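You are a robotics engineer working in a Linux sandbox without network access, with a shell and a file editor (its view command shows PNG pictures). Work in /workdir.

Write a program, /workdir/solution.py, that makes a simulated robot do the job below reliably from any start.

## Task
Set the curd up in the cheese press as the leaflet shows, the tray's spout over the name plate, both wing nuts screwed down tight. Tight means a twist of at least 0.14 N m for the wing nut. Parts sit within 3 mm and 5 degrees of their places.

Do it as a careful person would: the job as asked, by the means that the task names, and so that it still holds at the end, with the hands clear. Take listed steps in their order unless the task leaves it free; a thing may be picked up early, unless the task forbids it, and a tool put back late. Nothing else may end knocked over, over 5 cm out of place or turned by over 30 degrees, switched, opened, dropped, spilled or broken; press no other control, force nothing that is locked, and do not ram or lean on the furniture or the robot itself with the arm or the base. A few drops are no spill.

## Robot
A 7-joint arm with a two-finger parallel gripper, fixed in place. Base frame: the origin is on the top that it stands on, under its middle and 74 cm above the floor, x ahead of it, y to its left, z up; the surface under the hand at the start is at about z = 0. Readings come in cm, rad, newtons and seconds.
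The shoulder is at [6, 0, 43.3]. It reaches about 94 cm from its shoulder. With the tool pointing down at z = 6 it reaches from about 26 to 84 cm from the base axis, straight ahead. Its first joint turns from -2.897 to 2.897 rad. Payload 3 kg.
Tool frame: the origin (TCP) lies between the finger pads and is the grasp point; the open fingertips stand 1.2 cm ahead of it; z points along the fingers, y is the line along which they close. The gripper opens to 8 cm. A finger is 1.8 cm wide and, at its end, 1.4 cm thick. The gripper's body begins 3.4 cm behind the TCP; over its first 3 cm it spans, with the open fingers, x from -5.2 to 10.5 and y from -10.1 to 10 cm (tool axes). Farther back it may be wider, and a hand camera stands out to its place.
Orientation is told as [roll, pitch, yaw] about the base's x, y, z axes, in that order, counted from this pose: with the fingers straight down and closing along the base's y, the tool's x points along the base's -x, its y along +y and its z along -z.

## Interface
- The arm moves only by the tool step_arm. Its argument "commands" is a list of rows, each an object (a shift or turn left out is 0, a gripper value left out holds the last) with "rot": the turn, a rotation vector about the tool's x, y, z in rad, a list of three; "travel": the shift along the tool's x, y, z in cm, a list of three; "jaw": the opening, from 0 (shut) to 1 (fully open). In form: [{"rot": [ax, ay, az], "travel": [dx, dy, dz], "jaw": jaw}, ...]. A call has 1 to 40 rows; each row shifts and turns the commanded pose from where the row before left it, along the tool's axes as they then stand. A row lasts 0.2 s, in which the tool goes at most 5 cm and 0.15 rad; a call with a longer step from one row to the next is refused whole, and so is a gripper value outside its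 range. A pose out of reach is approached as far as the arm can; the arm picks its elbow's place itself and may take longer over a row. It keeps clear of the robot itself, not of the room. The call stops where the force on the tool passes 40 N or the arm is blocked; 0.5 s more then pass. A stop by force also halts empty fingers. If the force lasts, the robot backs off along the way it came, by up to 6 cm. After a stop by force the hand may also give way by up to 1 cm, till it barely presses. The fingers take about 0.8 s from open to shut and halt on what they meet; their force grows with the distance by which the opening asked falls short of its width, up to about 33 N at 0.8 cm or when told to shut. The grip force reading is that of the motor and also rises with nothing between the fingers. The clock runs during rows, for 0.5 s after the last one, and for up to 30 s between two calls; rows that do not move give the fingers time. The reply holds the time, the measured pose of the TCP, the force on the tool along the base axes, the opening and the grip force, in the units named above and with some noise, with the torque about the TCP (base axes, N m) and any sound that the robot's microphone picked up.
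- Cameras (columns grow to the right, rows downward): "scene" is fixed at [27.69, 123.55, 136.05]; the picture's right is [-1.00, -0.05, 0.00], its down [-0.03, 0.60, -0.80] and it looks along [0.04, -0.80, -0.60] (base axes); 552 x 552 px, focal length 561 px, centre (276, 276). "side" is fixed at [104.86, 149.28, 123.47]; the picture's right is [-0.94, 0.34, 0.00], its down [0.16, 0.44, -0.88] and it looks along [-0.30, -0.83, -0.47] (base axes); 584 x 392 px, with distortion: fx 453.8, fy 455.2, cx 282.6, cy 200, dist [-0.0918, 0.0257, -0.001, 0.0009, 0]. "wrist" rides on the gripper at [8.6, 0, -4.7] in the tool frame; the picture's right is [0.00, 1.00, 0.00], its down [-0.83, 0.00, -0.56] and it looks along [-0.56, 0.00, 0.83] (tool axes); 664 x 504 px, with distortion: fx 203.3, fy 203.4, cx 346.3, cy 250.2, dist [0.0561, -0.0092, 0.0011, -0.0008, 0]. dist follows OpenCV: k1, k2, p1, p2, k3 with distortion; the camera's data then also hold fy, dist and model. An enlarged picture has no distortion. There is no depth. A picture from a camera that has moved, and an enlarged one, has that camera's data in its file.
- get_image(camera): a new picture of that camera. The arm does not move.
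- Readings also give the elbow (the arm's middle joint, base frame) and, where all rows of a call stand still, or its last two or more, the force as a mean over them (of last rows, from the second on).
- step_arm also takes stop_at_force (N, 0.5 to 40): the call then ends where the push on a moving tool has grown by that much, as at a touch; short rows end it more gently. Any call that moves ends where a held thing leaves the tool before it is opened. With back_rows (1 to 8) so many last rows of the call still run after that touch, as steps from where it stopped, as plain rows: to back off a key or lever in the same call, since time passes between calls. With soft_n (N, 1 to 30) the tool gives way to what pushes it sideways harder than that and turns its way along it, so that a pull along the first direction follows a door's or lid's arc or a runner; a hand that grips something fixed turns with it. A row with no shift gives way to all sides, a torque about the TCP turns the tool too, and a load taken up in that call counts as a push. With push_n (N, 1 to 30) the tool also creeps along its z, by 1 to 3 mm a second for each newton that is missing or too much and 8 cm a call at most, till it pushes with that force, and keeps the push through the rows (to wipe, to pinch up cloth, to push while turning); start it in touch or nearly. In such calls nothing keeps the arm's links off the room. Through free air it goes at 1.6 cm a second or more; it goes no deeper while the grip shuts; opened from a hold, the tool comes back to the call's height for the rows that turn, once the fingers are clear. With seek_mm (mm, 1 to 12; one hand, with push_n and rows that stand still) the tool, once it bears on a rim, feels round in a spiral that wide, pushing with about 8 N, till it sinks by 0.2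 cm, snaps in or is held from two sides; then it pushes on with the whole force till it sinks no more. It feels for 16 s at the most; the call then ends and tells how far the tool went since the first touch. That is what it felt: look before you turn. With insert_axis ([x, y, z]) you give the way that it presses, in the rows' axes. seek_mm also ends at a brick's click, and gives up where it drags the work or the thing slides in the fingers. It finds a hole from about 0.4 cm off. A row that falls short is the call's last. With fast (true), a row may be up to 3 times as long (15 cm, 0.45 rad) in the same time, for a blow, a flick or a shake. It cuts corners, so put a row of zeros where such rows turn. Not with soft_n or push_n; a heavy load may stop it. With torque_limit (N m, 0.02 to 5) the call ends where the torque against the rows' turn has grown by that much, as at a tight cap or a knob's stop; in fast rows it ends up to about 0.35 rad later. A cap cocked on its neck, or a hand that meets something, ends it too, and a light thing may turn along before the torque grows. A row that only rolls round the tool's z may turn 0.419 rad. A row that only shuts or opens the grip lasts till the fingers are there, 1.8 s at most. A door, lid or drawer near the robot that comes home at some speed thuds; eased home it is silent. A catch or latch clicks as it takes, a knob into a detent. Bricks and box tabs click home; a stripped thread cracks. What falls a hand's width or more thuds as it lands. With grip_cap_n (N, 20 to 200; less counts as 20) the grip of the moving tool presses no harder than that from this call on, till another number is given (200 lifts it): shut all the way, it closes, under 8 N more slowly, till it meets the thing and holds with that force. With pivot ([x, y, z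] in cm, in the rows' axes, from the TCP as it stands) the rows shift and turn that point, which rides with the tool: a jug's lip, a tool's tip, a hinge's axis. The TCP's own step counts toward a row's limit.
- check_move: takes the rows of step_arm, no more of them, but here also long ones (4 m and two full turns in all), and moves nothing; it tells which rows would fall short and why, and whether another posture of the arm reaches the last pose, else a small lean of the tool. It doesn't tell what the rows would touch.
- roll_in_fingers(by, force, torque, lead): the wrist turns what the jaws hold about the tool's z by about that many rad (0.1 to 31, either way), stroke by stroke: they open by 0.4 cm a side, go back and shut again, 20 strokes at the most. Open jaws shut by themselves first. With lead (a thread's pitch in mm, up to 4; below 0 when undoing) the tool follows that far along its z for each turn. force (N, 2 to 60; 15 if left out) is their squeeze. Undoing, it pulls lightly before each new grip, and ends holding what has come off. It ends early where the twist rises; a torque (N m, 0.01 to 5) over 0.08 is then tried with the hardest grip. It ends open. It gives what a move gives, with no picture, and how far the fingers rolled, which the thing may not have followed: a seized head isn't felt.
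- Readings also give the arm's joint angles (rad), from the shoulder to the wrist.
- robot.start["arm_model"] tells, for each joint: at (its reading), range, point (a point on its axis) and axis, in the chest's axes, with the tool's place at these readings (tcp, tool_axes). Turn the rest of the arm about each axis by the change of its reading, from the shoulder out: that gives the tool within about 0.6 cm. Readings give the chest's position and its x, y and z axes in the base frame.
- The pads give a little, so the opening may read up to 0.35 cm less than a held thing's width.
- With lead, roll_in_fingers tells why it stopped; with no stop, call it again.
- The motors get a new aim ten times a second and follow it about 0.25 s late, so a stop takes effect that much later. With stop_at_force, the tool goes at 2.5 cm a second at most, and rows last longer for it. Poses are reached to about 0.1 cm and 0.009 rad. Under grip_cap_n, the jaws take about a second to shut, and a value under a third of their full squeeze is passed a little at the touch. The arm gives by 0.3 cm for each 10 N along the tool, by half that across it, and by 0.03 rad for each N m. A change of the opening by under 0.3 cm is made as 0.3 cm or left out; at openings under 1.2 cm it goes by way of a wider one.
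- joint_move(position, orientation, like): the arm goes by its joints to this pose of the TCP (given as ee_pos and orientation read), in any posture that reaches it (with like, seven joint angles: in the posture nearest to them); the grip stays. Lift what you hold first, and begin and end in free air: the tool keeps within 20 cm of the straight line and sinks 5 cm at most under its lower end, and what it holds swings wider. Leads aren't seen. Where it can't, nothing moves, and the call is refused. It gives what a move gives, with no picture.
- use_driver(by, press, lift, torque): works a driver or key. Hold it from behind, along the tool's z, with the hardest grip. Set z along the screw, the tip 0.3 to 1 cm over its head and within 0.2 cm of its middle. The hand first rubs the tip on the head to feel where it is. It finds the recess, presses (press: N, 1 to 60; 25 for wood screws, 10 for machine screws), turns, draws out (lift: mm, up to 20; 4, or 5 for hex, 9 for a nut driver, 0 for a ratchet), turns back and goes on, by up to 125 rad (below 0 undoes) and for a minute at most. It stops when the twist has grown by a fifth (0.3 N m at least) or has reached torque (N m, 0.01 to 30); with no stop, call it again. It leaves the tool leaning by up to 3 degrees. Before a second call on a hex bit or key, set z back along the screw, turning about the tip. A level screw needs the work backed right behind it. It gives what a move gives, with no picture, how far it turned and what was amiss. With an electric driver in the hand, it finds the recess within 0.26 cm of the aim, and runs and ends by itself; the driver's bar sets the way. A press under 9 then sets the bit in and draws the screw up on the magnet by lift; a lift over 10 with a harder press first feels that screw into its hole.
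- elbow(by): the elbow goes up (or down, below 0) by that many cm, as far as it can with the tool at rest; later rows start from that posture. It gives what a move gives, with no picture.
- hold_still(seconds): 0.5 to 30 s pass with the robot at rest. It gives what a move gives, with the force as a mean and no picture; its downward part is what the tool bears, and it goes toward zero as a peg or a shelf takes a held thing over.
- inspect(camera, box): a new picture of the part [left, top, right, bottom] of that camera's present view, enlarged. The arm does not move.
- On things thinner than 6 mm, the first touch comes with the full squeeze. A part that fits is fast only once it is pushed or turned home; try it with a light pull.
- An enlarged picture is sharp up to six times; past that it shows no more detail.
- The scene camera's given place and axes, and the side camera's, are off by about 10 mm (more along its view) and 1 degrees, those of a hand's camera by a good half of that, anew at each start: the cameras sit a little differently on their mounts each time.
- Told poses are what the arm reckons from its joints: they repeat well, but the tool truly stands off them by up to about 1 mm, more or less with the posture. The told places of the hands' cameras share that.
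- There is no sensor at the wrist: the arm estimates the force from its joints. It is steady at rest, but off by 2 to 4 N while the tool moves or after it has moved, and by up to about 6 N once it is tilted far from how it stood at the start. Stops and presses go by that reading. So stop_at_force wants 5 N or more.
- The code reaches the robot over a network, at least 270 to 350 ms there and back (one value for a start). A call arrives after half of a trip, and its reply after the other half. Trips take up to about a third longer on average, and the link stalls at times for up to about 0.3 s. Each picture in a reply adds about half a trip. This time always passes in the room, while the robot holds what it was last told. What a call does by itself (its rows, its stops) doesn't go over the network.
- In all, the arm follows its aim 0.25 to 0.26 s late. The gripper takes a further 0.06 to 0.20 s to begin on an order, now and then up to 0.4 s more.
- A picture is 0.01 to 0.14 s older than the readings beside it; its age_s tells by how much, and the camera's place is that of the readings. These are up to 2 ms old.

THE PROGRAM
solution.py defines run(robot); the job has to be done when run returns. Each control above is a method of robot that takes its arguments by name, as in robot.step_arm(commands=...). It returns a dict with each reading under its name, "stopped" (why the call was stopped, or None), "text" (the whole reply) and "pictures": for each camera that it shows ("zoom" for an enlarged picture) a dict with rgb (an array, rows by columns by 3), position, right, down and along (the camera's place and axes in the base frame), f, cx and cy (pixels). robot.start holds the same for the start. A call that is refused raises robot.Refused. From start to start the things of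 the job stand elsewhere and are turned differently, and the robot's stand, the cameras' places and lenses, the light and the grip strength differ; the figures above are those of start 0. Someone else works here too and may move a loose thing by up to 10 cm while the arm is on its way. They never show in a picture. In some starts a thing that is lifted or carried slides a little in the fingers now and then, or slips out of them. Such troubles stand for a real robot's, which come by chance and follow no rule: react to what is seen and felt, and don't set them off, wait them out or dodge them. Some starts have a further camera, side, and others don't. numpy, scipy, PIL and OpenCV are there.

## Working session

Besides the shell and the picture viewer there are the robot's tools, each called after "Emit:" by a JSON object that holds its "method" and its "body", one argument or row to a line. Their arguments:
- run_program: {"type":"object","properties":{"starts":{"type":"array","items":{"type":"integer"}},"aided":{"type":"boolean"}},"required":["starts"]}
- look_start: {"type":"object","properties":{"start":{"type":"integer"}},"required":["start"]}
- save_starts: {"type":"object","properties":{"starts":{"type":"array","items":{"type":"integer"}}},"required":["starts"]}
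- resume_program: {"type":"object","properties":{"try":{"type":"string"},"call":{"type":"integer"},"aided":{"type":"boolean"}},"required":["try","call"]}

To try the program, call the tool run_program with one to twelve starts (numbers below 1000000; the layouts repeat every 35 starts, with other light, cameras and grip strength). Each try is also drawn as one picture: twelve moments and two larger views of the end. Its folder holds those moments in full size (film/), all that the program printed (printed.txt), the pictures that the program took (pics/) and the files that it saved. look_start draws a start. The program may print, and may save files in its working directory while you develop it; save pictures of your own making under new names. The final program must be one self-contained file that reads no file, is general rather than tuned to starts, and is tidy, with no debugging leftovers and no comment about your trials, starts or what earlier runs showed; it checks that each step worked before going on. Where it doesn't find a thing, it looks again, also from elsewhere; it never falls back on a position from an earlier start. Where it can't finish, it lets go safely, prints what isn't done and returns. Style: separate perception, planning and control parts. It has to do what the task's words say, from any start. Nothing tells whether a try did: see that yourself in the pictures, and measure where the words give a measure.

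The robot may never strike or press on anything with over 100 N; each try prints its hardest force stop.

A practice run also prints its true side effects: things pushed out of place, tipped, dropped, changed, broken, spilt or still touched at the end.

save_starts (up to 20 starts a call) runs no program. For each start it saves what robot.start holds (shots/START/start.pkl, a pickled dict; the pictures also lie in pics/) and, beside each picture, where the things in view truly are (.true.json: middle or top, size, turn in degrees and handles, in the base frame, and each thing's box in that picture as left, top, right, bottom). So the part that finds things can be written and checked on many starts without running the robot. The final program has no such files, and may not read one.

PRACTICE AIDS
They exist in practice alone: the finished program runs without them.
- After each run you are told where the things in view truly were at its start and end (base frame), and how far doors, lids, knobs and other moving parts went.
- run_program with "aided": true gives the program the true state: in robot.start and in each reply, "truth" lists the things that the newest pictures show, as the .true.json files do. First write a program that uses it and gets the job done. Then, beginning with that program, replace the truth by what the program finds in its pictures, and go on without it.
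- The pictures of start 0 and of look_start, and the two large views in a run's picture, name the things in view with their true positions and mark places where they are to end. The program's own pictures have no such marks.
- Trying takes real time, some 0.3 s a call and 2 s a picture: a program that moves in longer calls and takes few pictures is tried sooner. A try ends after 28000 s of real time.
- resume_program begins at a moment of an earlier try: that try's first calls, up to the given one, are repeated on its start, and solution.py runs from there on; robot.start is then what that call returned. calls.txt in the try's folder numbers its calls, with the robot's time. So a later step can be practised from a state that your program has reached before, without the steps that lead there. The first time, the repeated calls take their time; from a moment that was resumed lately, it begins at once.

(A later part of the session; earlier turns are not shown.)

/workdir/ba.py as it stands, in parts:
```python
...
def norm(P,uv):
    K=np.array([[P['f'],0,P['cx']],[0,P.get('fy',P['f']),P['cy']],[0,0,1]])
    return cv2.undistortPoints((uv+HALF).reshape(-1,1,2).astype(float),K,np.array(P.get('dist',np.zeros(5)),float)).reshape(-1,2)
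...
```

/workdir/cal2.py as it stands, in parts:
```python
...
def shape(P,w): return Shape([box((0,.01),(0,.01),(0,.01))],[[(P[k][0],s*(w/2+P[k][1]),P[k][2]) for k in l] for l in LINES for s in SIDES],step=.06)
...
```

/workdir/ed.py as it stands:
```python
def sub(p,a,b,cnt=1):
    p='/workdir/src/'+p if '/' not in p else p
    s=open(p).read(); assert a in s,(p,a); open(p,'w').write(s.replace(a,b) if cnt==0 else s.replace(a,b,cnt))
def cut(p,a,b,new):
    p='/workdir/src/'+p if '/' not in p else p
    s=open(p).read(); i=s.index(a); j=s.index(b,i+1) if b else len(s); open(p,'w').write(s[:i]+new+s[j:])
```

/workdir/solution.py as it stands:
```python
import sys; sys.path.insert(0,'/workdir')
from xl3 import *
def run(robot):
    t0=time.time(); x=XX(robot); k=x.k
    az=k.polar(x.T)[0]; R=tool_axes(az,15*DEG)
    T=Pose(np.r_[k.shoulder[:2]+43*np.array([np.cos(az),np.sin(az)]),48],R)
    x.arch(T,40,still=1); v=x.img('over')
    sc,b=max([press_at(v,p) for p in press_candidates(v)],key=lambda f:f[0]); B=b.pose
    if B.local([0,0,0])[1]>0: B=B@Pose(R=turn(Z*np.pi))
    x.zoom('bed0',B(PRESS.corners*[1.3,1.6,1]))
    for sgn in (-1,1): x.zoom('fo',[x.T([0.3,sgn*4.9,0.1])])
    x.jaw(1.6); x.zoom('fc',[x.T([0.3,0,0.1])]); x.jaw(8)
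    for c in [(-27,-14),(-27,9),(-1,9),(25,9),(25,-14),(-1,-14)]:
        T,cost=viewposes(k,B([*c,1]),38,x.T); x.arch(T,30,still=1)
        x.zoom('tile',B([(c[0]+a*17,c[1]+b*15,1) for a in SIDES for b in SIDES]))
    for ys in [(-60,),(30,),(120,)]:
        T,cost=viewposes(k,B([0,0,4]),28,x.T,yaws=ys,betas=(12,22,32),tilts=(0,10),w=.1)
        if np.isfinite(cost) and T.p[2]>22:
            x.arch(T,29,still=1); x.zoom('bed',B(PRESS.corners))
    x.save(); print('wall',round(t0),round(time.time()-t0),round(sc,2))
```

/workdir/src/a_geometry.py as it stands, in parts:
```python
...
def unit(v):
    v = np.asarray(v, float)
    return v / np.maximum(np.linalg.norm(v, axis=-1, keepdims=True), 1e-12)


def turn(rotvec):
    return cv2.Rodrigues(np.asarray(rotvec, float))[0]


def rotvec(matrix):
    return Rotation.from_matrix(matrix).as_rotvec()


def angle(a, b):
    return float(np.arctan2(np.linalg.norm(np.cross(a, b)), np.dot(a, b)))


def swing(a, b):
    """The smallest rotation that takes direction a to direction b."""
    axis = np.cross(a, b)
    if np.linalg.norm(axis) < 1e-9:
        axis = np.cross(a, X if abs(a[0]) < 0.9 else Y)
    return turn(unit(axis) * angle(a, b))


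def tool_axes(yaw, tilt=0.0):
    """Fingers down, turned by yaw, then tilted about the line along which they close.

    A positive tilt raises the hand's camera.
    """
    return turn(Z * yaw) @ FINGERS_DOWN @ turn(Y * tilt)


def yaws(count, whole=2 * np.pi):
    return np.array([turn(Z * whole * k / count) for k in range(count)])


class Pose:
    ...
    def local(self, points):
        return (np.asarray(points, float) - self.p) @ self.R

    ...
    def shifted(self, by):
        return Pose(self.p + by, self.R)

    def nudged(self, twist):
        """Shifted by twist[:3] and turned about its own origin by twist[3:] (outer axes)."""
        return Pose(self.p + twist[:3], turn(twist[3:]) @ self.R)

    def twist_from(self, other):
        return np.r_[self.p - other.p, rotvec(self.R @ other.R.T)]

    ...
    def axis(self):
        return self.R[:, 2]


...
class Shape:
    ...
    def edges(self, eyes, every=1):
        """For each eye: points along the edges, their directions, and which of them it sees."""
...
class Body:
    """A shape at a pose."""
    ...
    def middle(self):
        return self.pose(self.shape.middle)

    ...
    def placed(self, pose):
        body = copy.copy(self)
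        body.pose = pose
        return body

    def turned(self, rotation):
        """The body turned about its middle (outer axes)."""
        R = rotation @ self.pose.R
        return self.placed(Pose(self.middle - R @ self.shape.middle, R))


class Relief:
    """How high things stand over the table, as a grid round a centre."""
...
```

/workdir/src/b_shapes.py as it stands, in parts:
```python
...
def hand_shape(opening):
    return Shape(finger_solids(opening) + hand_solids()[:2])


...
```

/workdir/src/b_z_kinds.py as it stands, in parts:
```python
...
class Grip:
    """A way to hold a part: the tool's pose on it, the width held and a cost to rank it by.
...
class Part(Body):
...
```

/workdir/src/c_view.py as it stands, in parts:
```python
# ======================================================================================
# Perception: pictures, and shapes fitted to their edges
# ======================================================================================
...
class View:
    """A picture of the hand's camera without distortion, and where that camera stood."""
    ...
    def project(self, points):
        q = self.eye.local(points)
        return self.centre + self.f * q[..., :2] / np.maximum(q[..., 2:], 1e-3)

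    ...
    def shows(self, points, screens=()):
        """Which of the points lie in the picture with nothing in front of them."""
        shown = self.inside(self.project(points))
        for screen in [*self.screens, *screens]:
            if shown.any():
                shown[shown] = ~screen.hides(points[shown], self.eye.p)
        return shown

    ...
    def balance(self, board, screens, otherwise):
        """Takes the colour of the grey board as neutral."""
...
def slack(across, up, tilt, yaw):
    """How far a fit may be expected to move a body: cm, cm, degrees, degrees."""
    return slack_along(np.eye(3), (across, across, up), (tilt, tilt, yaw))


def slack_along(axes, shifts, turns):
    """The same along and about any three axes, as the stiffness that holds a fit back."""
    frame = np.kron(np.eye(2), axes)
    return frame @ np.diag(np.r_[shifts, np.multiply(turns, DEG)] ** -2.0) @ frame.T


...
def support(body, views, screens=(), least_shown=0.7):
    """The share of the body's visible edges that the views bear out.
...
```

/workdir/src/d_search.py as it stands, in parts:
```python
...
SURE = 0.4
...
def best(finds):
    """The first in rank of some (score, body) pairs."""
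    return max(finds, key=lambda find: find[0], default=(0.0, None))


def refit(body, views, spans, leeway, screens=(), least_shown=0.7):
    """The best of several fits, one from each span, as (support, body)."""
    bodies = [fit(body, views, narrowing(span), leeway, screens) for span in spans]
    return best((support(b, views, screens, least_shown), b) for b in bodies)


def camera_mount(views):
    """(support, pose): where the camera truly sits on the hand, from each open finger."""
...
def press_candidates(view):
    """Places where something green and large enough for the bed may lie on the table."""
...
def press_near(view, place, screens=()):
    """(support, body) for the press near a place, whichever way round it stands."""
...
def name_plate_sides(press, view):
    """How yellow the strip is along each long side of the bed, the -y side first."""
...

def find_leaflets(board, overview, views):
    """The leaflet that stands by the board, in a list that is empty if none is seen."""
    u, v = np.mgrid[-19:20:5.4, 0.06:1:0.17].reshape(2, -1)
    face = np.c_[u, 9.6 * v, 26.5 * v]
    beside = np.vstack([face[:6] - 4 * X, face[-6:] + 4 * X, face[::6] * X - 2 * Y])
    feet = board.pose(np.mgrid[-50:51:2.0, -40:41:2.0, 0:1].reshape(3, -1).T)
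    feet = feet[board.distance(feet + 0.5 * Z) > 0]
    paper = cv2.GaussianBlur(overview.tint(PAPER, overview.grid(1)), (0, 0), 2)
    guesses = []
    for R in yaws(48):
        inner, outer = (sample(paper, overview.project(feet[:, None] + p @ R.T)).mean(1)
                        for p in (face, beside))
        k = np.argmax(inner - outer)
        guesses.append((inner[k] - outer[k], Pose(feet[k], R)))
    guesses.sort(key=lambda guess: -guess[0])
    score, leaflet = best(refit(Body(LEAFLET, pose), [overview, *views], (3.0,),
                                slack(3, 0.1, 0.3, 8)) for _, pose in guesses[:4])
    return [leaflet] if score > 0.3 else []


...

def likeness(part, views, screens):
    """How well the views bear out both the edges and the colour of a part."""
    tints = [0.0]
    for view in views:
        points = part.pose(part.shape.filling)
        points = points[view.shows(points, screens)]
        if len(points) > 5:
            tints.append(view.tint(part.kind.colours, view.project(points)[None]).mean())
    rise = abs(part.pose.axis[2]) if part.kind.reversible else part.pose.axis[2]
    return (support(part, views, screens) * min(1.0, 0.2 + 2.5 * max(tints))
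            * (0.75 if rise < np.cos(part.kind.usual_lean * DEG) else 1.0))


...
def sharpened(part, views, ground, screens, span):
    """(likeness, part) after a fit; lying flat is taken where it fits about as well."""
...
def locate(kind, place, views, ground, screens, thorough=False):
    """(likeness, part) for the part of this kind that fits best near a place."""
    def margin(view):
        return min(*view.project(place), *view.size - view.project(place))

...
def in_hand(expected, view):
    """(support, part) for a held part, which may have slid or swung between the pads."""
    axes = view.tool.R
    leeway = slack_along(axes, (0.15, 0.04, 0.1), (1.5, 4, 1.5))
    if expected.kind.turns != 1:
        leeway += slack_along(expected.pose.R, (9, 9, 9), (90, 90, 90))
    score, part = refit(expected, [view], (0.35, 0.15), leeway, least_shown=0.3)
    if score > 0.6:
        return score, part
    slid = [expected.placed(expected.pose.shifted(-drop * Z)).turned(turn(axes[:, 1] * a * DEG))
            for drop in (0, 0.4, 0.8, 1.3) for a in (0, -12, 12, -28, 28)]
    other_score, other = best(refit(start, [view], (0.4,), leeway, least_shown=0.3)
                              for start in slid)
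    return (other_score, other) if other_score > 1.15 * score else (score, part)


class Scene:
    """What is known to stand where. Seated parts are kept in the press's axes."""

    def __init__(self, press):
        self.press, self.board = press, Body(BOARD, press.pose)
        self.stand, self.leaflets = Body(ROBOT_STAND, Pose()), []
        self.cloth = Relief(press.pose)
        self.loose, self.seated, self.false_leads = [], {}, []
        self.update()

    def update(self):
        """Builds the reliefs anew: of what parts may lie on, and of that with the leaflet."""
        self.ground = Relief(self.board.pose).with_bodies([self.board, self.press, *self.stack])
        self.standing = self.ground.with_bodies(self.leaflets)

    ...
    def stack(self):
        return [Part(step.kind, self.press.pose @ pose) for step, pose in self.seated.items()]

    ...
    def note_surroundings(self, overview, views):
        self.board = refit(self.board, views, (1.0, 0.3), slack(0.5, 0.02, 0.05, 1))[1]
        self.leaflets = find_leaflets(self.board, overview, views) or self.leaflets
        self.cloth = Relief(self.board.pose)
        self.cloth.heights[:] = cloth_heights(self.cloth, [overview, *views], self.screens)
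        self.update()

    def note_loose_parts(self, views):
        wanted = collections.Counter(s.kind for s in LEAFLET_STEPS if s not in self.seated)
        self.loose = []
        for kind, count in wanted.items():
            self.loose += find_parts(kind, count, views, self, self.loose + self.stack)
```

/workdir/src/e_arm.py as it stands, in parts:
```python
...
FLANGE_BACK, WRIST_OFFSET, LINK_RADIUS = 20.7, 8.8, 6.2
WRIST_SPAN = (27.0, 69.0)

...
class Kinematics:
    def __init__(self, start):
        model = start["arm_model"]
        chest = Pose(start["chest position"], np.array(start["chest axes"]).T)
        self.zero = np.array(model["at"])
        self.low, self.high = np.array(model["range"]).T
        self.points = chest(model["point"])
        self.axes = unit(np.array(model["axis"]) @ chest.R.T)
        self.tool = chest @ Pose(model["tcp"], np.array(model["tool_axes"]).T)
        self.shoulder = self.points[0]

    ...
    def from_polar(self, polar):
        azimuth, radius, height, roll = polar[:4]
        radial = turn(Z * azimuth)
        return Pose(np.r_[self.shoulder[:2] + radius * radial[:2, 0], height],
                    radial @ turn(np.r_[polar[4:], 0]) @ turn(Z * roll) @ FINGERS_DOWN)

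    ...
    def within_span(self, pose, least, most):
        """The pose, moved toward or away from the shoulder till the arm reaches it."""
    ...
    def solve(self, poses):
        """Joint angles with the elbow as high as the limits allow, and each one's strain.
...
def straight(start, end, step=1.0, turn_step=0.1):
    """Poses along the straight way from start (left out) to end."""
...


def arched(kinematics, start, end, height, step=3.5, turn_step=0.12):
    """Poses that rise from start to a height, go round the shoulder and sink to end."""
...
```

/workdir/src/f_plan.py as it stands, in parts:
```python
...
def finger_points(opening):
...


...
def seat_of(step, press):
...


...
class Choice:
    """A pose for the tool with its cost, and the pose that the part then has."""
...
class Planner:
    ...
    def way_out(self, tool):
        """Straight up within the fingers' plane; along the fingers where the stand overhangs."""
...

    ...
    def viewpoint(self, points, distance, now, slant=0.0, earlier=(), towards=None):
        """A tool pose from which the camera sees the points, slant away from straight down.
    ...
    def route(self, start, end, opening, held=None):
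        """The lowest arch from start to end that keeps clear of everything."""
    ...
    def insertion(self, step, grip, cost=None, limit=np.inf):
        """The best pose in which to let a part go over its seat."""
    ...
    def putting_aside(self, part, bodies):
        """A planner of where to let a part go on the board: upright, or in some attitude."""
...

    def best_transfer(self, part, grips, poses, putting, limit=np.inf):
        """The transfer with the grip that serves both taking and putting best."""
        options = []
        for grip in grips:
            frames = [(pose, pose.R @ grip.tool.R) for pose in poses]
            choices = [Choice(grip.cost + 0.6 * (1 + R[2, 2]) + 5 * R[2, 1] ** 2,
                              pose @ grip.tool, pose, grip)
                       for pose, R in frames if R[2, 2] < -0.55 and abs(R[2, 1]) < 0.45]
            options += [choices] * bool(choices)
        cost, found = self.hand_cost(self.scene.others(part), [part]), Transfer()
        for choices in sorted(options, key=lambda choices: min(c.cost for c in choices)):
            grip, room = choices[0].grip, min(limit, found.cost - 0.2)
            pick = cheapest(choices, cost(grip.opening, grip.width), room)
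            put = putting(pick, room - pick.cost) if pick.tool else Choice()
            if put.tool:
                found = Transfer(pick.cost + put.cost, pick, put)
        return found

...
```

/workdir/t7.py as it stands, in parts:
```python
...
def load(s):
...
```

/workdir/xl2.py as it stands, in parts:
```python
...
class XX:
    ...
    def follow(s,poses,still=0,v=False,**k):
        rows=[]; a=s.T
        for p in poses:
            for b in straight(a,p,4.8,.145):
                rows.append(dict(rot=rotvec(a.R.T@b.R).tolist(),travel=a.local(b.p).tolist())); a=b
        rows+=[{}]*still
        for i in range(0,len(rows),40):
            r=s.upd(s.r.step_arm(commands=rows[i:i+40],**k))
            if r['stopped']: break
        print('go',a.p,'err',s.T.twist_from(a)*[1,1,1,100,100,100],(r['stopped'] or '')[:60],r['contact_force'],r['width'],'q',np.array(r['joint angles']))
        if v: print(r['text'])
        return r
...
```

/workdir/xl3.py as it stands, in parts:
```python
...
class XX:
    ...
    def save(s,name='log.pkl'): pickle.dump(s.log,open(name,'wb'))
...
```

```bash
cd /workdir; cat > src/g_control.py <<'E'


# ======================================================================================
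# Control: moving the arm and taking pictures
# ======================================================================================

CREEP, GENTLE = 0.14, 0.45
MAX_ROWS = 40


class Setback(Exception):
    """Something went otherwise than planned, and the step has to be begun anew."""


class Arm:
    def __init__(self, robot):
        self.robot = robot
        self.lens = robot.start["pictures"]["wrist"]
        self.mount = CAMERA_IN_TOOL
        self._read(robot.start)

    def _read(self, reply):
        lean = Rotation.from_euler("xyz", reply["orientation"]).as_matrix()
        self.tool = Pose(reply["ee_pos"], lean @ FINGERS_DOWN)
        self.width, self.joints = reply["width"], np.array(reply["joint angles"])
        self.force, self.torque = np.array(reply["contact_force"]), np.array(reply["ft_torque"])
        return reply.get("stopped")

    def rows(self, poses, step=4.5):
        rows, here = [], self.tool
        for pose in poses:
            for there in straight(here, pose, step, 0.14):
                rows.append({"rot": rotvec(here.R.T @ there.R).tolist(),
                             "travel": here.local(there.p).tolist()})
                here = there
        return rows

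    def send(self, rows, **options):
        """Runs the rows; tells why the arm stopped, if it did."""
        for batch in np.array_split(rows, -(-len(rows) // MAX_ROWS)):
            stopped = self._read(self.robot.step_arm(commands=list(batch), **options))
            if stopped:
                return stopped
        return None

    def follow(self, poses, step=4.5, **options):
        return self.send(self.rows(poses, step), **options)

    def miss(self, pose):
        """How far the tool is off a pose, with a turn counted by what it does 8 cm away."""
        twist = pose.twist_from(self.tool)
        return max(np.linalg.norm(twist[:3]), 8 * np.linalg.norm(twist[3:]))

    def settle(self, pose, within=0.045):
        for _ in range(4):
            if self.miss(pose) < within:
                break
            if self.follow([pose], 2.0):
                raise Setback("the hand met something")

    def feel(self, pose, step, force):
        """Moves straight to a pose; tells whether a touch ended the move."""
        return self.follow([pose], step, stop_at_force=force)

    def reaches(self, poses):
        reply = self.robot.check_move(commands=self.rows(poses, 12.0)[:MAX_ROWS])
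        return "short" not in reply["text"].split(":", 1)[-1]

    def set_jaws(self, width):
        self.send([{"jaw": float(np.clip(width / FULL_OPENING, 0, 1))}, {}])

    def view(self, points=None, most=6.0):
        """A picture of the hand's camera, enlarged to the points if there are any."""
        if points is None:
            picture = self.robot.get_image(camera="wrist")["pictures"]["wrist"]
        else:
            whole = View(self.lens, np.zeros(3), self.width)
            whole.eye = self.tool @ self.mount
            pixels = whole.project(points).clip(0, whole.size)
            low, high = pixels.min(0), pixels.max(0)
            size = whole.size / np.clip(min(whole.size / np.maximum(high - low, 1)), 1, most)
            corner = np.clip((low + high - size) / 2, 0, whole.size - size)
            frame = [float(v) for v in (*corner, *(corner + size))]
            picture = self.robot.inspect(camera="wrist", box=frame)["pictures"]["zoom"]
        return View(picture, self.tool.p, self.width, self.mount)


def around(place, radius):
    return place + radius * np.vstack([np.eye(3), -np.eye(3)])


def padded(body, margin):
    """The body's corners, moved out from its middle by a margin."""
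    return body.corners + margin * unit(body.corners - body.middle)


class Rover:
    """Takes the hand about the scene, clear of what is known to stand there, and looks."""

    def __init__(self, robot):
        self.arm, self.kinematics = Arm(robot), Kinematics(robot.start)
        self.scene = self.planner = self.held = None
        self.grey = np.zeros(3)

    def travel(self, target):
        if target is None:
            raise Setback("no free pose was found for the hand")
        arm = self.arm
        for attempt in range(3):
            if arm.follow(self.planner.route(arm.tool, target, arm.width, self.held)):
                raise Setback("the hand was stopped on its way")
            if arm.miss(target) < 0.5:
                return
            if attempt == 1:
                self.renew_posture(target)
        self.planner.unreached.append(target)
        raise Setback("the arm fell short of a pose")

    def renew_posture(self, target):
        """High over everything, brings the joints to a posture that suits the target."""
        polar = self.kinematics.polar(target)
        high = self.kinematics.from_polar(np.r_[polar[0], 46, 44, polar[3], 0, 0])
        self.arm.follow([self.kinematics.within_span(
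            self.arm.tool.shifted(Z * max(0, 44 - self.arm.tool.p[2])), *WRIST_SPAN)])
        if self.arm.tool.p[2] > 35:
            self.arm.joint_move(high, self.kinematics.solve([high])[0][0])

    def look(self, points=None, most=6.0):
        view = self.arm.view(points, most)
        if self.scene:
            screens = self.scene.screens + self.scene.loose
            if self.held:
                screens.append(self.held.placed(view.tool @ self.held.pose))
            view.balance(self.scene.board, screens, self.grey)
            self.grey = view.grey
        return view

    def look_from(self, points, distance, frame=None, **wishes):
        """Goes to a viewpoint for the points and takes a picture of them, or of a frame."""
        self.travel(self.planner.viewpoint(points, distance, self.arm.tool, **wishes))
        return self.look(points if frame is None else frame)

    def overview(self, azimuth):
        radial = turn(Z * azimuth)[:, 0]
        pose = Pose(np.r_[self.kinematics.shoulder[:2], 48] + 43 * radial,
                    tool_axes(azimuth, 15 * DEG))
        if self.scene:
            self.travel(pose)
        else:
            self.arm.follow(arched(self.kinematics, self.arm.tool, pose, 40))
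        return self.look()

    def calibrate(self):
        self.arm.set_jaws(FULL_OPENING)
        views = [self.look(self.arm.tool([(0.3, side * 4.9, 0.1)]), 5.5) for side in SIDES]
        score, mount = camera_mount(views)
        if score > 0.6:
            self.arm.mount = mount
        return score > 0.6

    def find_press(self):
        """Looks round for the press, and sets the scene up by it."""
        ahead, calibrated = self.kinematics.polar(self.arm.tool)[0], False
        for aside in (0, 35, -35, 70, -70, 15):
            overview = self.overview(np.clip(ahead + aside * DEG, -2.2, 2.2))
            calibrated = calibrated or self.calibrate()
            score, press = best(press_near(overview, place) for place in press_candidates(overview))
            if press:
                score, press = press_near(self.look(padded(press, 5)), press.pose.p)
            if score > SURE and calibrated:
                break
        else:
            raise GiveUp("the press was not found")
        if press.pose.local(np.zeros(3))[1] > 0:
            press = press.turned(turn(Z * np.pi))
        overview.eye = overview.tool @ self.arm.mount
        self.set_scene(press, overview)
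        self.check_name_plate(overview)
        return overview

    def set_scene(self, press, overview):
        self.scene = Scene(press)
        self.planner = Planner(self.kinematics, self.scene)
        overview.balance(self.scene.board, self.scene.screens, self.grey)
        self.grey = overview.grey
        self.scene.note_surroundings(overview, [])

    def check_name_plate(self, overview):
        """Makes sure of the side on which the name plate is, and turns the scene if need be."""
        press, yellow = self.scene.press, np.zeros(2)
        for side, slant in itertools.product(SIDES, (0.5,)):
            sight = unit(press.pose.R @ (0, -side * np.tan(slant), -1))
            view = self.look_from(press.pose([(x, 0, z) for x in (-12, 12) for z in (2, 18)]), 30,
                                  padded(press, 3), slant=slant, towards=sight)
            score, press = refit(press, [view], (0.6, 0.25), slack(1, 0.05, 0.1, 3))
            yellow = np.maximum(yellow, name_plate_sides(press, view))
            if abs(yellow[0] - yellow[1]) > 0.08:
                break
        if yellow[1] > yellow[0]:
            self.set_scene(press.turned(turn(Z * np.pi)), overview)
        else:
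            self.scene.press = press

    def measure_press(self):
        """Fixes the press's pose from two sides; seeks it afresh if it has been moved."""
        scene, views, sights = self.scene, [], []
        points = scene.press.pose([(x, y, 5) for x in (-8, 8) for y in (-6, 6)])
        for _ in range(2):
            views.append(self.look_from(points, 27, padded(scene.press, 2.5), slant=0.35,
                                        earlier=sights))
            sights.append(unit(points.mean(0) - views[-1].eye.p))
        leeway = slack(1, 0.05, 0.1, 3)
        score, press = refit(scene.press, views, (0.8, 0.4, 0.15), leeway, scene.stack, 0.4)
        if score < 0.35:
            view = self.look_from(points, 40, padded(scene.press, 12))
            score, press = best(press_near(view, place) for place in press_candidates(view))
            if score < 0.3:
                raise Setback("the press is not where it was")
            if press.pose.R[:, 0] @ scene.press.pose.R[:, 0] < 0:
                press = press.turned(turn(Z * np.pi))
        scene.press = press
        scene.update()

    def survey(self, overview=None, spread=1.0, slant=0.0):
        """Pictures the board and the table round it tile by tile, and notes what lies there."""
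        scene, views = self.scene, []
        for x, y in ((-26, -14), (-26, 10), (0, 10), (26, 10), (26, -14), (0, -14)):
            centre = np.array([x * spread, y * spread, 1])
            inner, frame = (scene.board.pose([centre + (a * wide, b * 0.88 * wide, 0)
                                              for a in SIDES for b in SIDES])
                            for wide in (8, 17 * spread))
            try:
                views.append(self.look_from(inner, 38, frame, slant=slant))
            except Setback as setback:
                print("A tile was left out:", setback)
        if overview:
            scene.note_surroundings(overview, views)
        scene.note_loose_parts(views)

    def examine(self, rough):
        """A close look from two sides at a part noted earlier: (the part, the views)."""
        scene, kind = self.scene, rough.kind
        screens = scene.screens + scene.others(rough)
        part, views, sights = rough, [], []
        for _ in range(3):
            views.append(self.look_from(
                around(part.middle + 0.3 * Z, min(0.5 * kind.shape.reach, 0.6 * kind.shape.middle[2])),
                15 + 1.3 * kind.shape.reach, padded(part, 2.0), slant=0.45, earlier=sights))
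            sights.append(unit(part.middle - views[-1].eye.p))
            score, found = locate(kind, part.middle, views[-2:], scene.ground, screens, len(views) > 1)
            if score < 0.5 * SURE:
                break
            part = found
            if len(views) > 1 and min(likeness(part, [v], screens) for v in views[-2:]) > 0.9 * SURE:
                scene.loose = scene.others(rough) + [part]
                return part, views[-2:]
        scene.false_leads.append(rough)
        scene.loose = scene.others(rough)
        raise Setback(f"the {kind.name} is not where it was noted")
E
cat > src/h_job.py <<'E'


# ======================================================================================
# Control: handling the parts
# ======================================================================================

HOVER_GAP = 2.2
NUDGES = [(0, 0), (0, 0), (0.17, 0), (-0.17, 0), (0, 0.17), (0, -0.17), (0.33, 0), (-0.33, 0)]


class Handler(Rover):
    def hover_over(self, part, tool, opening):
        """The pose from which the fingers go straight to a grip, with their tips over the part."""
        out = self.planner.way_out(tool)
        depth = (part.corners @ out).max() - (tool(finger_points(opening)) @ out).min()
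        return self.kinematics.within_span(tool.shifted(out * max(depth + 2, 4)), 0, WRIST_SPAN[2])

    def pick_up(self, pick, views):
        """Takes a part as planned; tells False if a last look showed it lying otherwise."""
        arm, scene, grip = self.arm, self.scene, pick.grip
        part = Part(pick.kind, pick.part)
        others = scene.others(part)
        hover = self.hover_over(part, pick.tool, grip.opening)
        arm.set_jaws(grip.opening)
        self.travel(hover)
        if not arm.reaches([pick.tool]):
            self.planner.unreached.append(pick.tool)
            return False
        view, screens = self.look(padded(part, 1.5)), scene.screens + others
        seen = sharpened(part, [view, *views], scene.ground, screens, 0.25)[1]
        if likeness(seen, [view], screens, 0.4) < 0.6 * SURE:
            raise Setback(f"the {part.kind.name} has gone from under the hand")
        shift = (seen.pose @ grip.tool).twist_from(pick.tool)
        if abs(shift[2]) > 0.25 or np.linalg.norm(shift[:2]) > 0.5 or angle(seen.pose.axis,
                                                                            part.pose.axis) > 0.14:
            scene.loose = others + [seen]
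            views.append(view)
            return False
        shift *= (1, 1, 0, 0, 0, 1)
        tool, hover = pick.tool.nudged(shift), hover.nudged(shift)
        arm.settle(hover, 0.1)
        out = unit(hover.p - tool.p)
        touched = arm.feel(tool.shifted(0.6 * out), GENTLE, 7) or arm.feel(tool, CREEP, 6)
        if touched and (arm.tool.p - tool.p) @ out > 0.3:
            arm.follow([hover], 1.0)
            self.planner.unreached.append(pick.tool)
            raise Setback(f"the fingers met something on their way to the {part.kind.name}")
        arm.set_jaws(grip.width - part.kind.squeeze)
        if not -0.45 < arm.width - grip.width < 0.35:
            arm.set_jaws(grip.opening)
            arm.follow([hover], 1.0)
            raise Setback(f"the fingers did not close on the {part.kind.name} as they should")
        scene.loose, self.held = others, part.placed(grip.tool.inv())
        self.grip_width = arm.width
        if arm.follow([tool.shifted(out), hover], 1.0):
            raise Setback(f"the {part.kind.name} was not lifted")
        self.look_in_hand()
        return True

    def still_holds(self):
        if self.held and self.arm.width < max(0.08, 0.6 * self.grip_width):
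            self.held = None
        return self.held is not None

    def look_in_hand(self, beside=np.zeros((0, 3))):
        """Notes how the held part sits between the pads now, and gives the view."""
        if not self.still_holds():
            raise Setback("the part has slipped from the fingers")
        expected = self.held.placed(self.arm.tool @ self.held.pose)
        view = self.look(np.vstack([padded(expected, 1.0), beside]))
        score, part = in_hand(expected.placed(view.tool @ self.held.pose), view)
        if score > 0.3:
            self.held = part.placed(view.tool.inv() @ part.pose)
        elif self.held.kind.squeeze < 1:
            self.held = None
            raise Setback("the part is not seen in the fingers")
        return view

    @property
    def grip(self):
        return Grip(self.held.pose.inv(), self.arm.width, 0.0, True)

    def let_go(self, grip):
        """Opens the fingers and draws them away; gives the part as it was when let go."""
        arm = self.arm
        part = self.held.placed(arm.tool @ self.held.pose)
        arm.set_jaws(grip.release)
        self.held = None
        arm.follow([self.hover_over(part, arm.tool, grip.release)], 1.2)
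        return part

    def put_aside(self, upright, avoid=()):
        """Sets the held part down on a free spot of the board."""
        arm, grip = self.arm, self.grip
        part = self.held.placed(arm.tool @ self.held.pose)
        plan = self.planner.putting_aside(part, self.scene.loose + list(avoid))
        put = plan(grip) if upright else Choice()
        put = put if put.tool else plan(grip, part.pose.R)
        self.travel(put.tool and put.tool.shifted(3 * Z))
        self.look_in_hand()
        lowest = (put.tool @ self.held.pose)(part.shape.corners)[:, 2].min()
        tool = put.tool.shifted(Z * max(BOARD_TOP + 0.06 - lowest, -0.1))
        arm.feel(tool.shifted(0.7 * Z), GENTLE, 6) or arm.feel(tool, CREEP, 6)
        part = self.let_go(grip)
        self.scene.loose.append(part)
        return part

    def guide_for(self, step):
        """The body by which a step's part is lined up, and how far a fit may move it."""
        scene = self.scene
        if step.side:
            tip = scene.press.pose @ Pose([step.side * POST_X, 0, POST_TOP])
            return Body(POST_TIP, tip), slack(0.2, 0.015, 0.1, 1)
        below = {FOLLOWER_KIND: MOULD_KIND, BLOCK_KIND: FOLLOWER_KIND}.get(step.kind)
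        if below:
            return next(p for p in scene.stack if p.kind is below), slack(0.2, 0.03, 0.3, 1)
        return scene.press, slack(0.1, 0.02, 0.05, 0.4)

    def sight_seat(self, step):
        """With the part in hand over its seat, measures both; gives the seat's pose."""
        guide, leeway = self.guide_for(step)
        seat = seat_of(step, self.scene.press)
        view = self.look_in_hand(padded(guide, 0.7) if guide.shape is not POST_TIP
                                 else around(guide.pose.p - 0.7 * Z, 1.3))
        screens = [self.held.placed(view.tool @ self.held.pose)] + [
            body for body in self.scene.stack if body.shape is not guide.shape]
        score, seen = refit(guide, [view], (0.5, 0.25, 0.12), leeway, screens, 0.15)
        if score < 0.2:
            raise Setback("the seat is not seen where it was")
        if guide.shape is PRESS:
            self.scene.press = seen
            return seat_of(step, seen)
        return Pose(np.r_[seen.pose.p[:2], seat.p[2]], seat.R)

    def squared_to(self, seat):
        """The tool's pose that has the held part upright on a seat, turned as little as may be."""
        kind, R = self.held.kind, self.arm.tool.R @ self.held.pose.R
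        if kind in (TRAY_KIND, CROSSBAR_KIND):
            R = max(seat.R @ yaws(kind.turns), key=lambda other: np.sum(other * R))
        return Pose(seat.p, swing(R[:, 2], Z) @ R) @ self.held.pose.inv()

    def insert(self, step):
        """Brings the held part down its guide onto its seat, and lets it go."""
        arm, kind = self.arm, step.kind
        put = self.planner.insertion(step, self.grip)
        if not put.tool:
            raise Setback(f"the {kind.name} cannot be seated as it sits in the fingers")
        entry, drop = kind.entry - kind.seat, put.part.p[2] - kind.seat
        self.travel(put.tool.shifted(Z * (entry + HOVER_GAP - drop)))
        for nudge in NUDGES:
            tool = self.squared_to(self.sight_seat(step))
            hover = tool.shifted(Z * (entry + HOVER_GAP))
            if arm.miss(hover) > 0.3:
                arm.settle(hover, 0.1)
                tool = self.squared_to(self.sight_seat(step))
            across = unit(tool.R[:, 1] * (1, 1, 0))
            tool = tool.shifted(nudge[0] * np.cross(Z, across) + nudge[1] * across)
            if self.lower(tool, entry, drop):
                return self.let_go(self.grip)
            arm.follow([arm.tool.shifted(Z * (hover.p[2] - arm.tool.p[2]))], 1.0)
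        raise Setback(f"the {kind.name} does not go onto its seat")

    def lower(self, tool, entry, drop):
        """Lowers the hand to drop over a pose, past a guide's entry; tells if it got there."""
        arm = self.arm

        def at(height):
            return tool.shifted(height * Z)

        touched = arm.feel(at(entry + 0.5), GENTLE, 6)
        if not touched:
            arm.settle(at(entry + 0.5))
        if not touched and entry - drop > 1.3:
            touched = (arm.feel(at(entry - 0.5), CREEP, 6)
                       or arm.feel(at(drop + 0.6), GENTLE, 10))
        touched = touched or arm.feel(at(drop + 0.04), CREEP, 6)
        if not self.still_holds():
            raise Setback("the part has slipped from the fingers")
        height = arm.tool.p[2] - tool.p[2]
        return height < drop + 0.2 or (self.held.kind is not MOULD_KIND
                                       and height < min(entry - 0.6, drop + 0.7))

    def check_seat(self, step, part):
        """Looks whether a part that was let go sits in its place, and notes it as seated."""
        scene, kind = self.scene, step.kind
        seat = seat_of(step, scene.press)
        ideal = part.placed(Pose(np.r_[part.pose.p[:2], kind.seat],
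                                 swing(part.pose.axis, Z) @ part.pose.R))
        views, sights = [], []
        for _ in range(2):
            views.append(self.look_from(
                around(ideal.middle + kind.shape.middle[2] * Z, 0.4), 12 + 1.2 * kind.shape.reach,
                padded(ideal, 1.0), slant=0.5, earlier=sights))
            sights.append(unit(ideal.middle - views[-1].eye.p))
        score, seen = best(refit(ideal.placed(ideal.pose.shifted(rise * Z)), views, (0.3, 0.12),
                                 slack(0.3, 0.2, 3, 3), scene.screens, 0.2) for rise in (0, 0.3))
        off = seen.pose.p - seat.p
        print(f"  seat check {kind.name}: {score:.2f} off {np.round(off, 2)} tilt {angle(seen.pose.axis, Z) / DEG:.1f}")
        if (score < 0.25 or np.linalg.norm(off[:2]) > 0.45 or not -0.6 < off[2] < 0.25
                or angle(seen.pose.axis, Z) > 7 * DEG):
            raise Setback(f"the {kind.name} does not sit in its place")
        scene.seated[step] = scene.press.pose.inv() @ Pose(
            np.r_[seen.pose.p[:2], kind.seat], swing(seen.pose.axis, Z) @ seen.pose.R)
        scene.update()
E
cat > src/i_run.py <<'E'


# ======================================================================================
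# Control: the job
# ======================================================================================

class Job(Handler):
    def carry_out(self, step):
        scene, setbacks = self.scene, 0
        while step not in scene.seated:
            try:
                self.attempt(step)
            except Setback as setback:
                setbacks += 1
                print(f"{step.kind.name}: {setback}")
                if setbacks > 6:
                    raise GiveUp(f"the {step.kind.name} could not be seated") from setback
                self.recover(setbacks)

    def attempt(self, step):
        noted = [part for part in self.scene.loose if part.kind is step.kind]
        if not noted:
            raise Setback("none is in sight")
        part, views = self.examine(noted[0])
        for _ in range(7):
            transfer = self.planner.transfer(part, step)
            if not transfer.pick:
                raise Setback("no way to take it was found")
            if not self.pick_up(transfer.pick, views):
                part = min((p for p in self.scene.loose if p.kind is step.kind),
                           key=lambda p: np.linalg.norm(p.middle - part.middle))
            elif transfer.to_seat:
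                return self.check_seat(step, self.insert(step))
            else:
                part, views = self.examine(self.put_aside(transfer.put.part.axis[2] > 0.85))
        raise Setback("it was not brought into a good grip")

    def recover(self, setbacks):
        """Frees the hand and takes stock of the scene anew."""
        try:
            if self.still_holds():
                self.put_aside(True)
        except Setback as setback:
            print("While putting a part aside:", setback)
        if not self.still_holds():
            self.arm.set_jaws(max(self.arm.width, 3.0))
            self.survey(spread=1.0 + 0.25 * (setbacks % 3 == 0), slant=0.4 * (setbacks % 2 == 0))
            self.measure_press()

    def prepare(self):
        self.survey(self.find_press())
        self.measure_press()

    def run(self):
        self.prepare()
        for step in LEAFLET_STEPS[:10]:
            self.carry_out(step)


def run(robot):
    Job(robot).run()
E
python3 - <<'E'
from ed import *
sub('g_control.py','''class Arm:''','''class GiveUp(Exception):
    """The job cannot be finished."""


class Arm:''')
sub('g_control.py','''    def set_jaws(''','''    def joint_move(self, pose, like):
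        lean = Rotation.from_matrix(pose.R @ FINGERS_DOWN).as_euler("xyz")
        try:
            self._read(self.robot.joint_move(position=pose.p.tolist(), orientation=lean.tolist(),
                                             like=like.tolist()))
        except self.robot.Refused as refusal:
            raise Setback("the arm could not change its posture") from refusal

    def set_jaws(''')
sub('e_arm.py','WRIST_SPAN = (27.0, 69.0)','WRIST_SPAN, FULL_STRETCH = (27.0, 69.0), 71.3')
sub('h_job.py','0, WRIST_SPAN[2])','0, FULL_STRETCH)')
sub('h_job.py','def pick_up(self, pick, views):','def pick_up(self, kind, pick, views):')
sub('h_job.py','Part(pick.kind, pick.part)','Part(kind, pick.part)')
sub('i_run.py','self.pick_up(transfer.pick','self.pick_up(step.kind, transfer.pick')
sub('d_search.py','def likeness(part, views, screens):','def likeness(part, views, screens, least_shown=0.7):')
sub('d_search.py','return (support(part, views, screens) * min','return (support(part, views, screens, least_shown) * min')
sub('d_search.py','''        self.board = refit(self.board, views, (1.0, 0.3), slack(0.5, 0.02, 0.05, 1))[1]
''','''        if views:
            self.board = refit(self.board, views, (1.0, 0.3), slack(0.5, 0.02, 0.05, 1))[1]
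''')
sub('d_search.py','''    if expected.kind.turns != 1:
        leeway += slack_along(expected.pose.R, (9, 9, 9), (90, 90, 90))
''','')
sub('i_run.py','''        scene, setbacks = self.scene, 0
        while step not in scene.seated:''','''        setbacks = 0
        while step not in self.scene.seated:''')
E
cat > devhooks.py <<'E'


# ---- development hooks (not in the final build)
import pickle as _pk, time as _tm, os as _os, traceback as _tb
from PIL import Image as _Im, ImageDraw as _Dr
cv2.setNumThreads(1)
np.set_printoptions(precision=2, suppress=True, linewidth=200)
_D = dict(n=0, calls=0, t=0.0, k=0)
_print = print
def print(*a): _print(f"[{_D['calls']}|{_D['t']:.0f}s]", *a, flush=True)
class _Spy:
    def __init__(s, r): s.r = r; s.start = r.start; s.Refused = r.Refused
    def __getattr__(s, n):
        f = getattr(s.r, n)
        def g(**k):
            _D['calls'] += 1; r = f(**k); _D['t'] = r.get('time', _D['t'])
            if r.get('stopped'): print('     STOP', r['stopped'][:110], r.get('ee_pos'), r.get('contact_force'))
            if n == 'check_move' and 'row' in r['text'].split(':', 1)[-1]: print('     check', r['text'][:200])
            if n == 'check_move' and not _D.get('cm'): _D['cm'] = 1; print('     check', r)
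            return r
        return g
def _ov(view, bodies, label, screens=()):
    im = np.ascontiguousarray((255 * np.clip(view.rgb / 255., 0, 1) ** .75).astype(np.uint8))
    for b, c in zip(bodies, [(255, 0, 255), (0, 255, 255)] * 9):
        (P,), T, (vis,) = b.shape.edges(b.pose.local([view.eye.p])); W = b.pose(P[vis])
        for u in view.project(W[view.shows(W, screens)]): cv2.circle(im, (int(u[0] * 16), int(u[1] * 16)), 18, c, -1, cv2.LINE_AA, 4)
    cv2.putText(im, f"{_D['calls']} {label}", (5, 28), 0, .9, (255, 255, 0), 2); _D['k'] += 1
    _Im.fromarray(im).save(f"ov_{_D['calls']:04d}_{_D['k'] % 10}_{label.split()[0]}.jpg", quality=85)
def _dump(name, **k):
    def enc(v):
        if isinstance(v, View): return ('View', {a: enc(b) for a, b in v.__dict__.items() if a not in ('screens', 'rgb')}, cv2.imencode('.png', v.rgb)[1], v.opening)
        if isinstance(v, Part): return ('Part', v.kind.name, v.pose.p, v.pose.R)
        if isinstance(v, Body): return ('Body', [n for n, s in globals().items() if s is v.shape][0], v.pose.p, v.pose.R)
        if isinstance(v, Pose): return ('Pose', v.p, v.R)
        if isinstance(v, list): return [enc(x) for x in v]
        return v
    _pk.dump({a: enc(b) for a, b in k.items()}, open(name, 'wb'))
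def _dec(v):
    if isinstance(v, list): return [_dec(x) for x in v]
    if isinstance(v, tuple) and v and isinstance(v[0], str):
        if v[0] == 'Pose': return Pose(*v[1:])
        if v[0] == 'Part': return Part([s.kind for s in LEAFLET_STEPS if s.kind.name == v[1]][0], Pose(*v[2:]))
        if v[0] == 'Body': return Body(globals()[v[1]], Pose(*v[2:]))
        if v[0] == 'View':
            w = View.__new__(View); w.__dict__.update({a: _dec(b) for a, b in v[1].items()}); w.rgb = cv2.imdecode(v[2], 1)
            w.screens = [Body(hand_shape(round(v[3], 1)), w.tool)]; return w
    return v
def _state(job):
    S = job.scene
    return dict(press=S.press, board=S.board, leaflets=S.leaflets, cloth=cv2.imencode('.png', np.uint8(S.cloth.heights * 20))[1], centre=S.cloth.centre, loose=S.loose,
                seated=[[LEAFLET_STEPS.index(s), p] for s, p in S.seated.items()], mount=job.arm.mount, grey=job.grey)
def _scene(d):
    S = Scene(d['press']); S.board, S.leaflets, S.loose = d['board'], d['leaflets'], d['loose']; S.cloth = Relief(d['centre']); S.cloth.heights[:] = cv2.imdecode(d['cloth'], 0) / 20
    S.seated = {LEAFLET_STEPS[i]: p for i, p in d['seated']}; S.update(); return S
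def _load(f): return {a: _dec(b) for a, b in _pk.load(open(f, 'rb')).items()}
def _desc(job, p):
    B = job.scene.press.pose; return f"{p.kind.name} at {B.local(p.middle)} axis {B.R.T @ p.pose.axis}"
def _wrap(owner, name):
    def deco(f):
        old = owner[name] if isinstance(owner, dict) else getattr(owner, name)
        new = lambda *a, **k: f(old, *a, **k)
        owner.__setitem__(name, new) if isinstance(owner, dict) else setattr(owner, name, new)
    return deco
@_wrap(View, '__init__')
def _(old, s, pic, tcp, opening, *a): s.opening = opening; old(s, pic, tcp, opening, *a)
@_wrap(Rover, 'look')
def _(old, s, *a, **k): v = old(s, *a, **k); _D['views'] = _D.get('views', [])[-5:] + [v]; return v
@_wrap(Rover, 'survey')
def _(old, s, *a, **k):
    old(s, *a, **k); print('SURVEY', [f"{p.kind.name[:3]}{s.scene.press.pose.local(p.middle)[:2].round()}" for p in s.scene.loose])
    _dump(f"survey_{_D['calls']}.pkl", views=_D['views'], **_state(s))
@_wrap(Rover, 'measure_press')
def _(old, s):
    old(s); P = s.scene.press; print('press', P.pose.p, round(rotvec(P.pose.R)[2] / DEG, 2), round(support(P, _D['views'][-2:], s.scene.stack, .4), 2))
@_wrap(Rover, 'examine')
def _(old, s, rough):
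    try: p, views = old(s, rough)
    except Setback:
        _dump(f"exam_{_D['calls']}.pkl", views=_D['views'][-3:], part=rough, **_state(s)); _ov(_D['views'][-1], [rough], 'notfound'); raise
    _dump(f"exam_{_D['calls']}.pkl", views=views, part=p, **_state(s))
    print(' exam', _desc(s, p), [round(float(likeness(p, [v], s.scene.screens)), 2) for v in views]); _ov(views[-1], [p], 'exam'); return p, views
@_wrap(Planner, 'transfer')
def _(old, s, part, step):
    t = _tm.process_time(); r = old(s, part, step)
    if r.pick: print(f"  plan seat={r.to_seat} {r.pick.cost:.1f}+{r.put.cost:.1f} tilt {angle(r.pick.tool.axis, -Z) / DEG:.0f}>{angle(r.put.tool.axis, -Z) / DEG:.0f} lean {angle(r.put.part.axis, Z) / DEG:.0f} grip {r.pick.grip.tool.p} w {r.pick.grip.width:.1f} cpu {_tm.process_time() - t:.0f}")
    return r
@_wrap(globals(), 'in_hand')
def _(old, e, view):
    sc, p = old(e, view); d = p.pose.twist_from(e.pose); T = view.tool.R.T
    print(f"  hand {sc:.2f} d {T @ (p.middle - e.middle)} rot {(T @ d[3:] / DEG).round(1)} w {view.opening}"); _ov(view, [p], 'hand')
    _dump(f"hand_{_D['calls']}.pkl", view=view, expected=e, part=p); return sc, p
@_wrap(Handler, 'sight_seat')
def _(old, s, step):
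    a = seat_of(step, s.scene.press); g = s.guide_for(step)[0]; r = old(s, step); print('  seat shift', r.p - a.p)
    _dump(f"seat_{_D['calls']}.pkl", view=_D['views'][-1], guide=g, held=s.held, **_state(s))
    if g.shape is not PRESS: _ov(_D['views'][-1], [g.placed(Pose(np.r_[r.p[:2], g.pose.p[2]], g.pose.R))], 'guide')
    return r
@_wrap(Handler, 'lower')
def _(old, s, tool, entry, drop):
    r = old(s, tool, entry, drop); print('  lower', r, s.arm.tool.p - tool.p, 'drop', round(drop, 2), 'F', s.arm.force); return r
@_wrap(Handler, 'check_seat')
def _(old, s, step, part):
    try: old(s, step, part); _ov(_D['views'][-1], [s.scene.stack[-1]], 'seated', s.scene.screens[:-1])
    finally: _dump(f"check_{_D['calls']}.pkl", views=_D['views'][-2:], part=part, **_state(s))
@_wrap(Job, 'carry_out')
def _(old, s, step):
    if step not in s.scene.seated: _dump(f"state_{_D['calls']}.pkl", **_state(s)); print('STEP', step.kind.name, step.side, f'cpu {_tm.process_time():.0f}')
    old(s, step)
@_wrap(Job, 'prepare')
def _(old, s):
    if not RESUME: return old(s)
    d = _load(RESUME); s.scene = _scene(d); s.planner = Planner(s.kinematics, s.scene); s.arm.mount, s.grey = d['mount'], d['grey']
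@_wrap(globals(), 'run')
def _(old, robot):
    r = _Spy(robot)
    if RESUME:
        _D['calls'] = int(RESUME.split('_')[-1][:-4]); st = _pk.load(open('/workdir/shots/%d/start.pkl' % (int(RESUME.split('start')[1].split('/')[0]) % 35), 'rb'))
        r.start = {**st, **robot.start, 'pictures': st['pictures'], 'chest position': st['chest position'], 'chest axes': st['chest axes']}
    try: old(r)
    except Exception: _print(_tb.format_exc()[-1500:])
    print('END cpu', round(_tm.process_time()))
E
cat > build.py <<'E'
import sys,glob
s=''.join(open(f).read() for f in sorted(glob.glob('/workdir/src/[a-z]_*.py')))
a=sys.argv[1:]
if a[:1]!=['final']:
    s+=open('/workdir/devhooks.py').read()+f"RESUME = {('/workdir/'+a[0]) if a and a[0]!='-' else None!r}\n"
    if len(a)>1: s+=open(a[1]).read()
compile(s,'solution.py','exec'); open('/workdir/solution.py','w').write(s); print(s.count('\n'),'lines')
E
python3 build.py; python3 -c "import solution"; python3 -m pyflakes solution.py 2>&1 | head
```

```text
2355 lines
python3.13: No module named pyflakes
```

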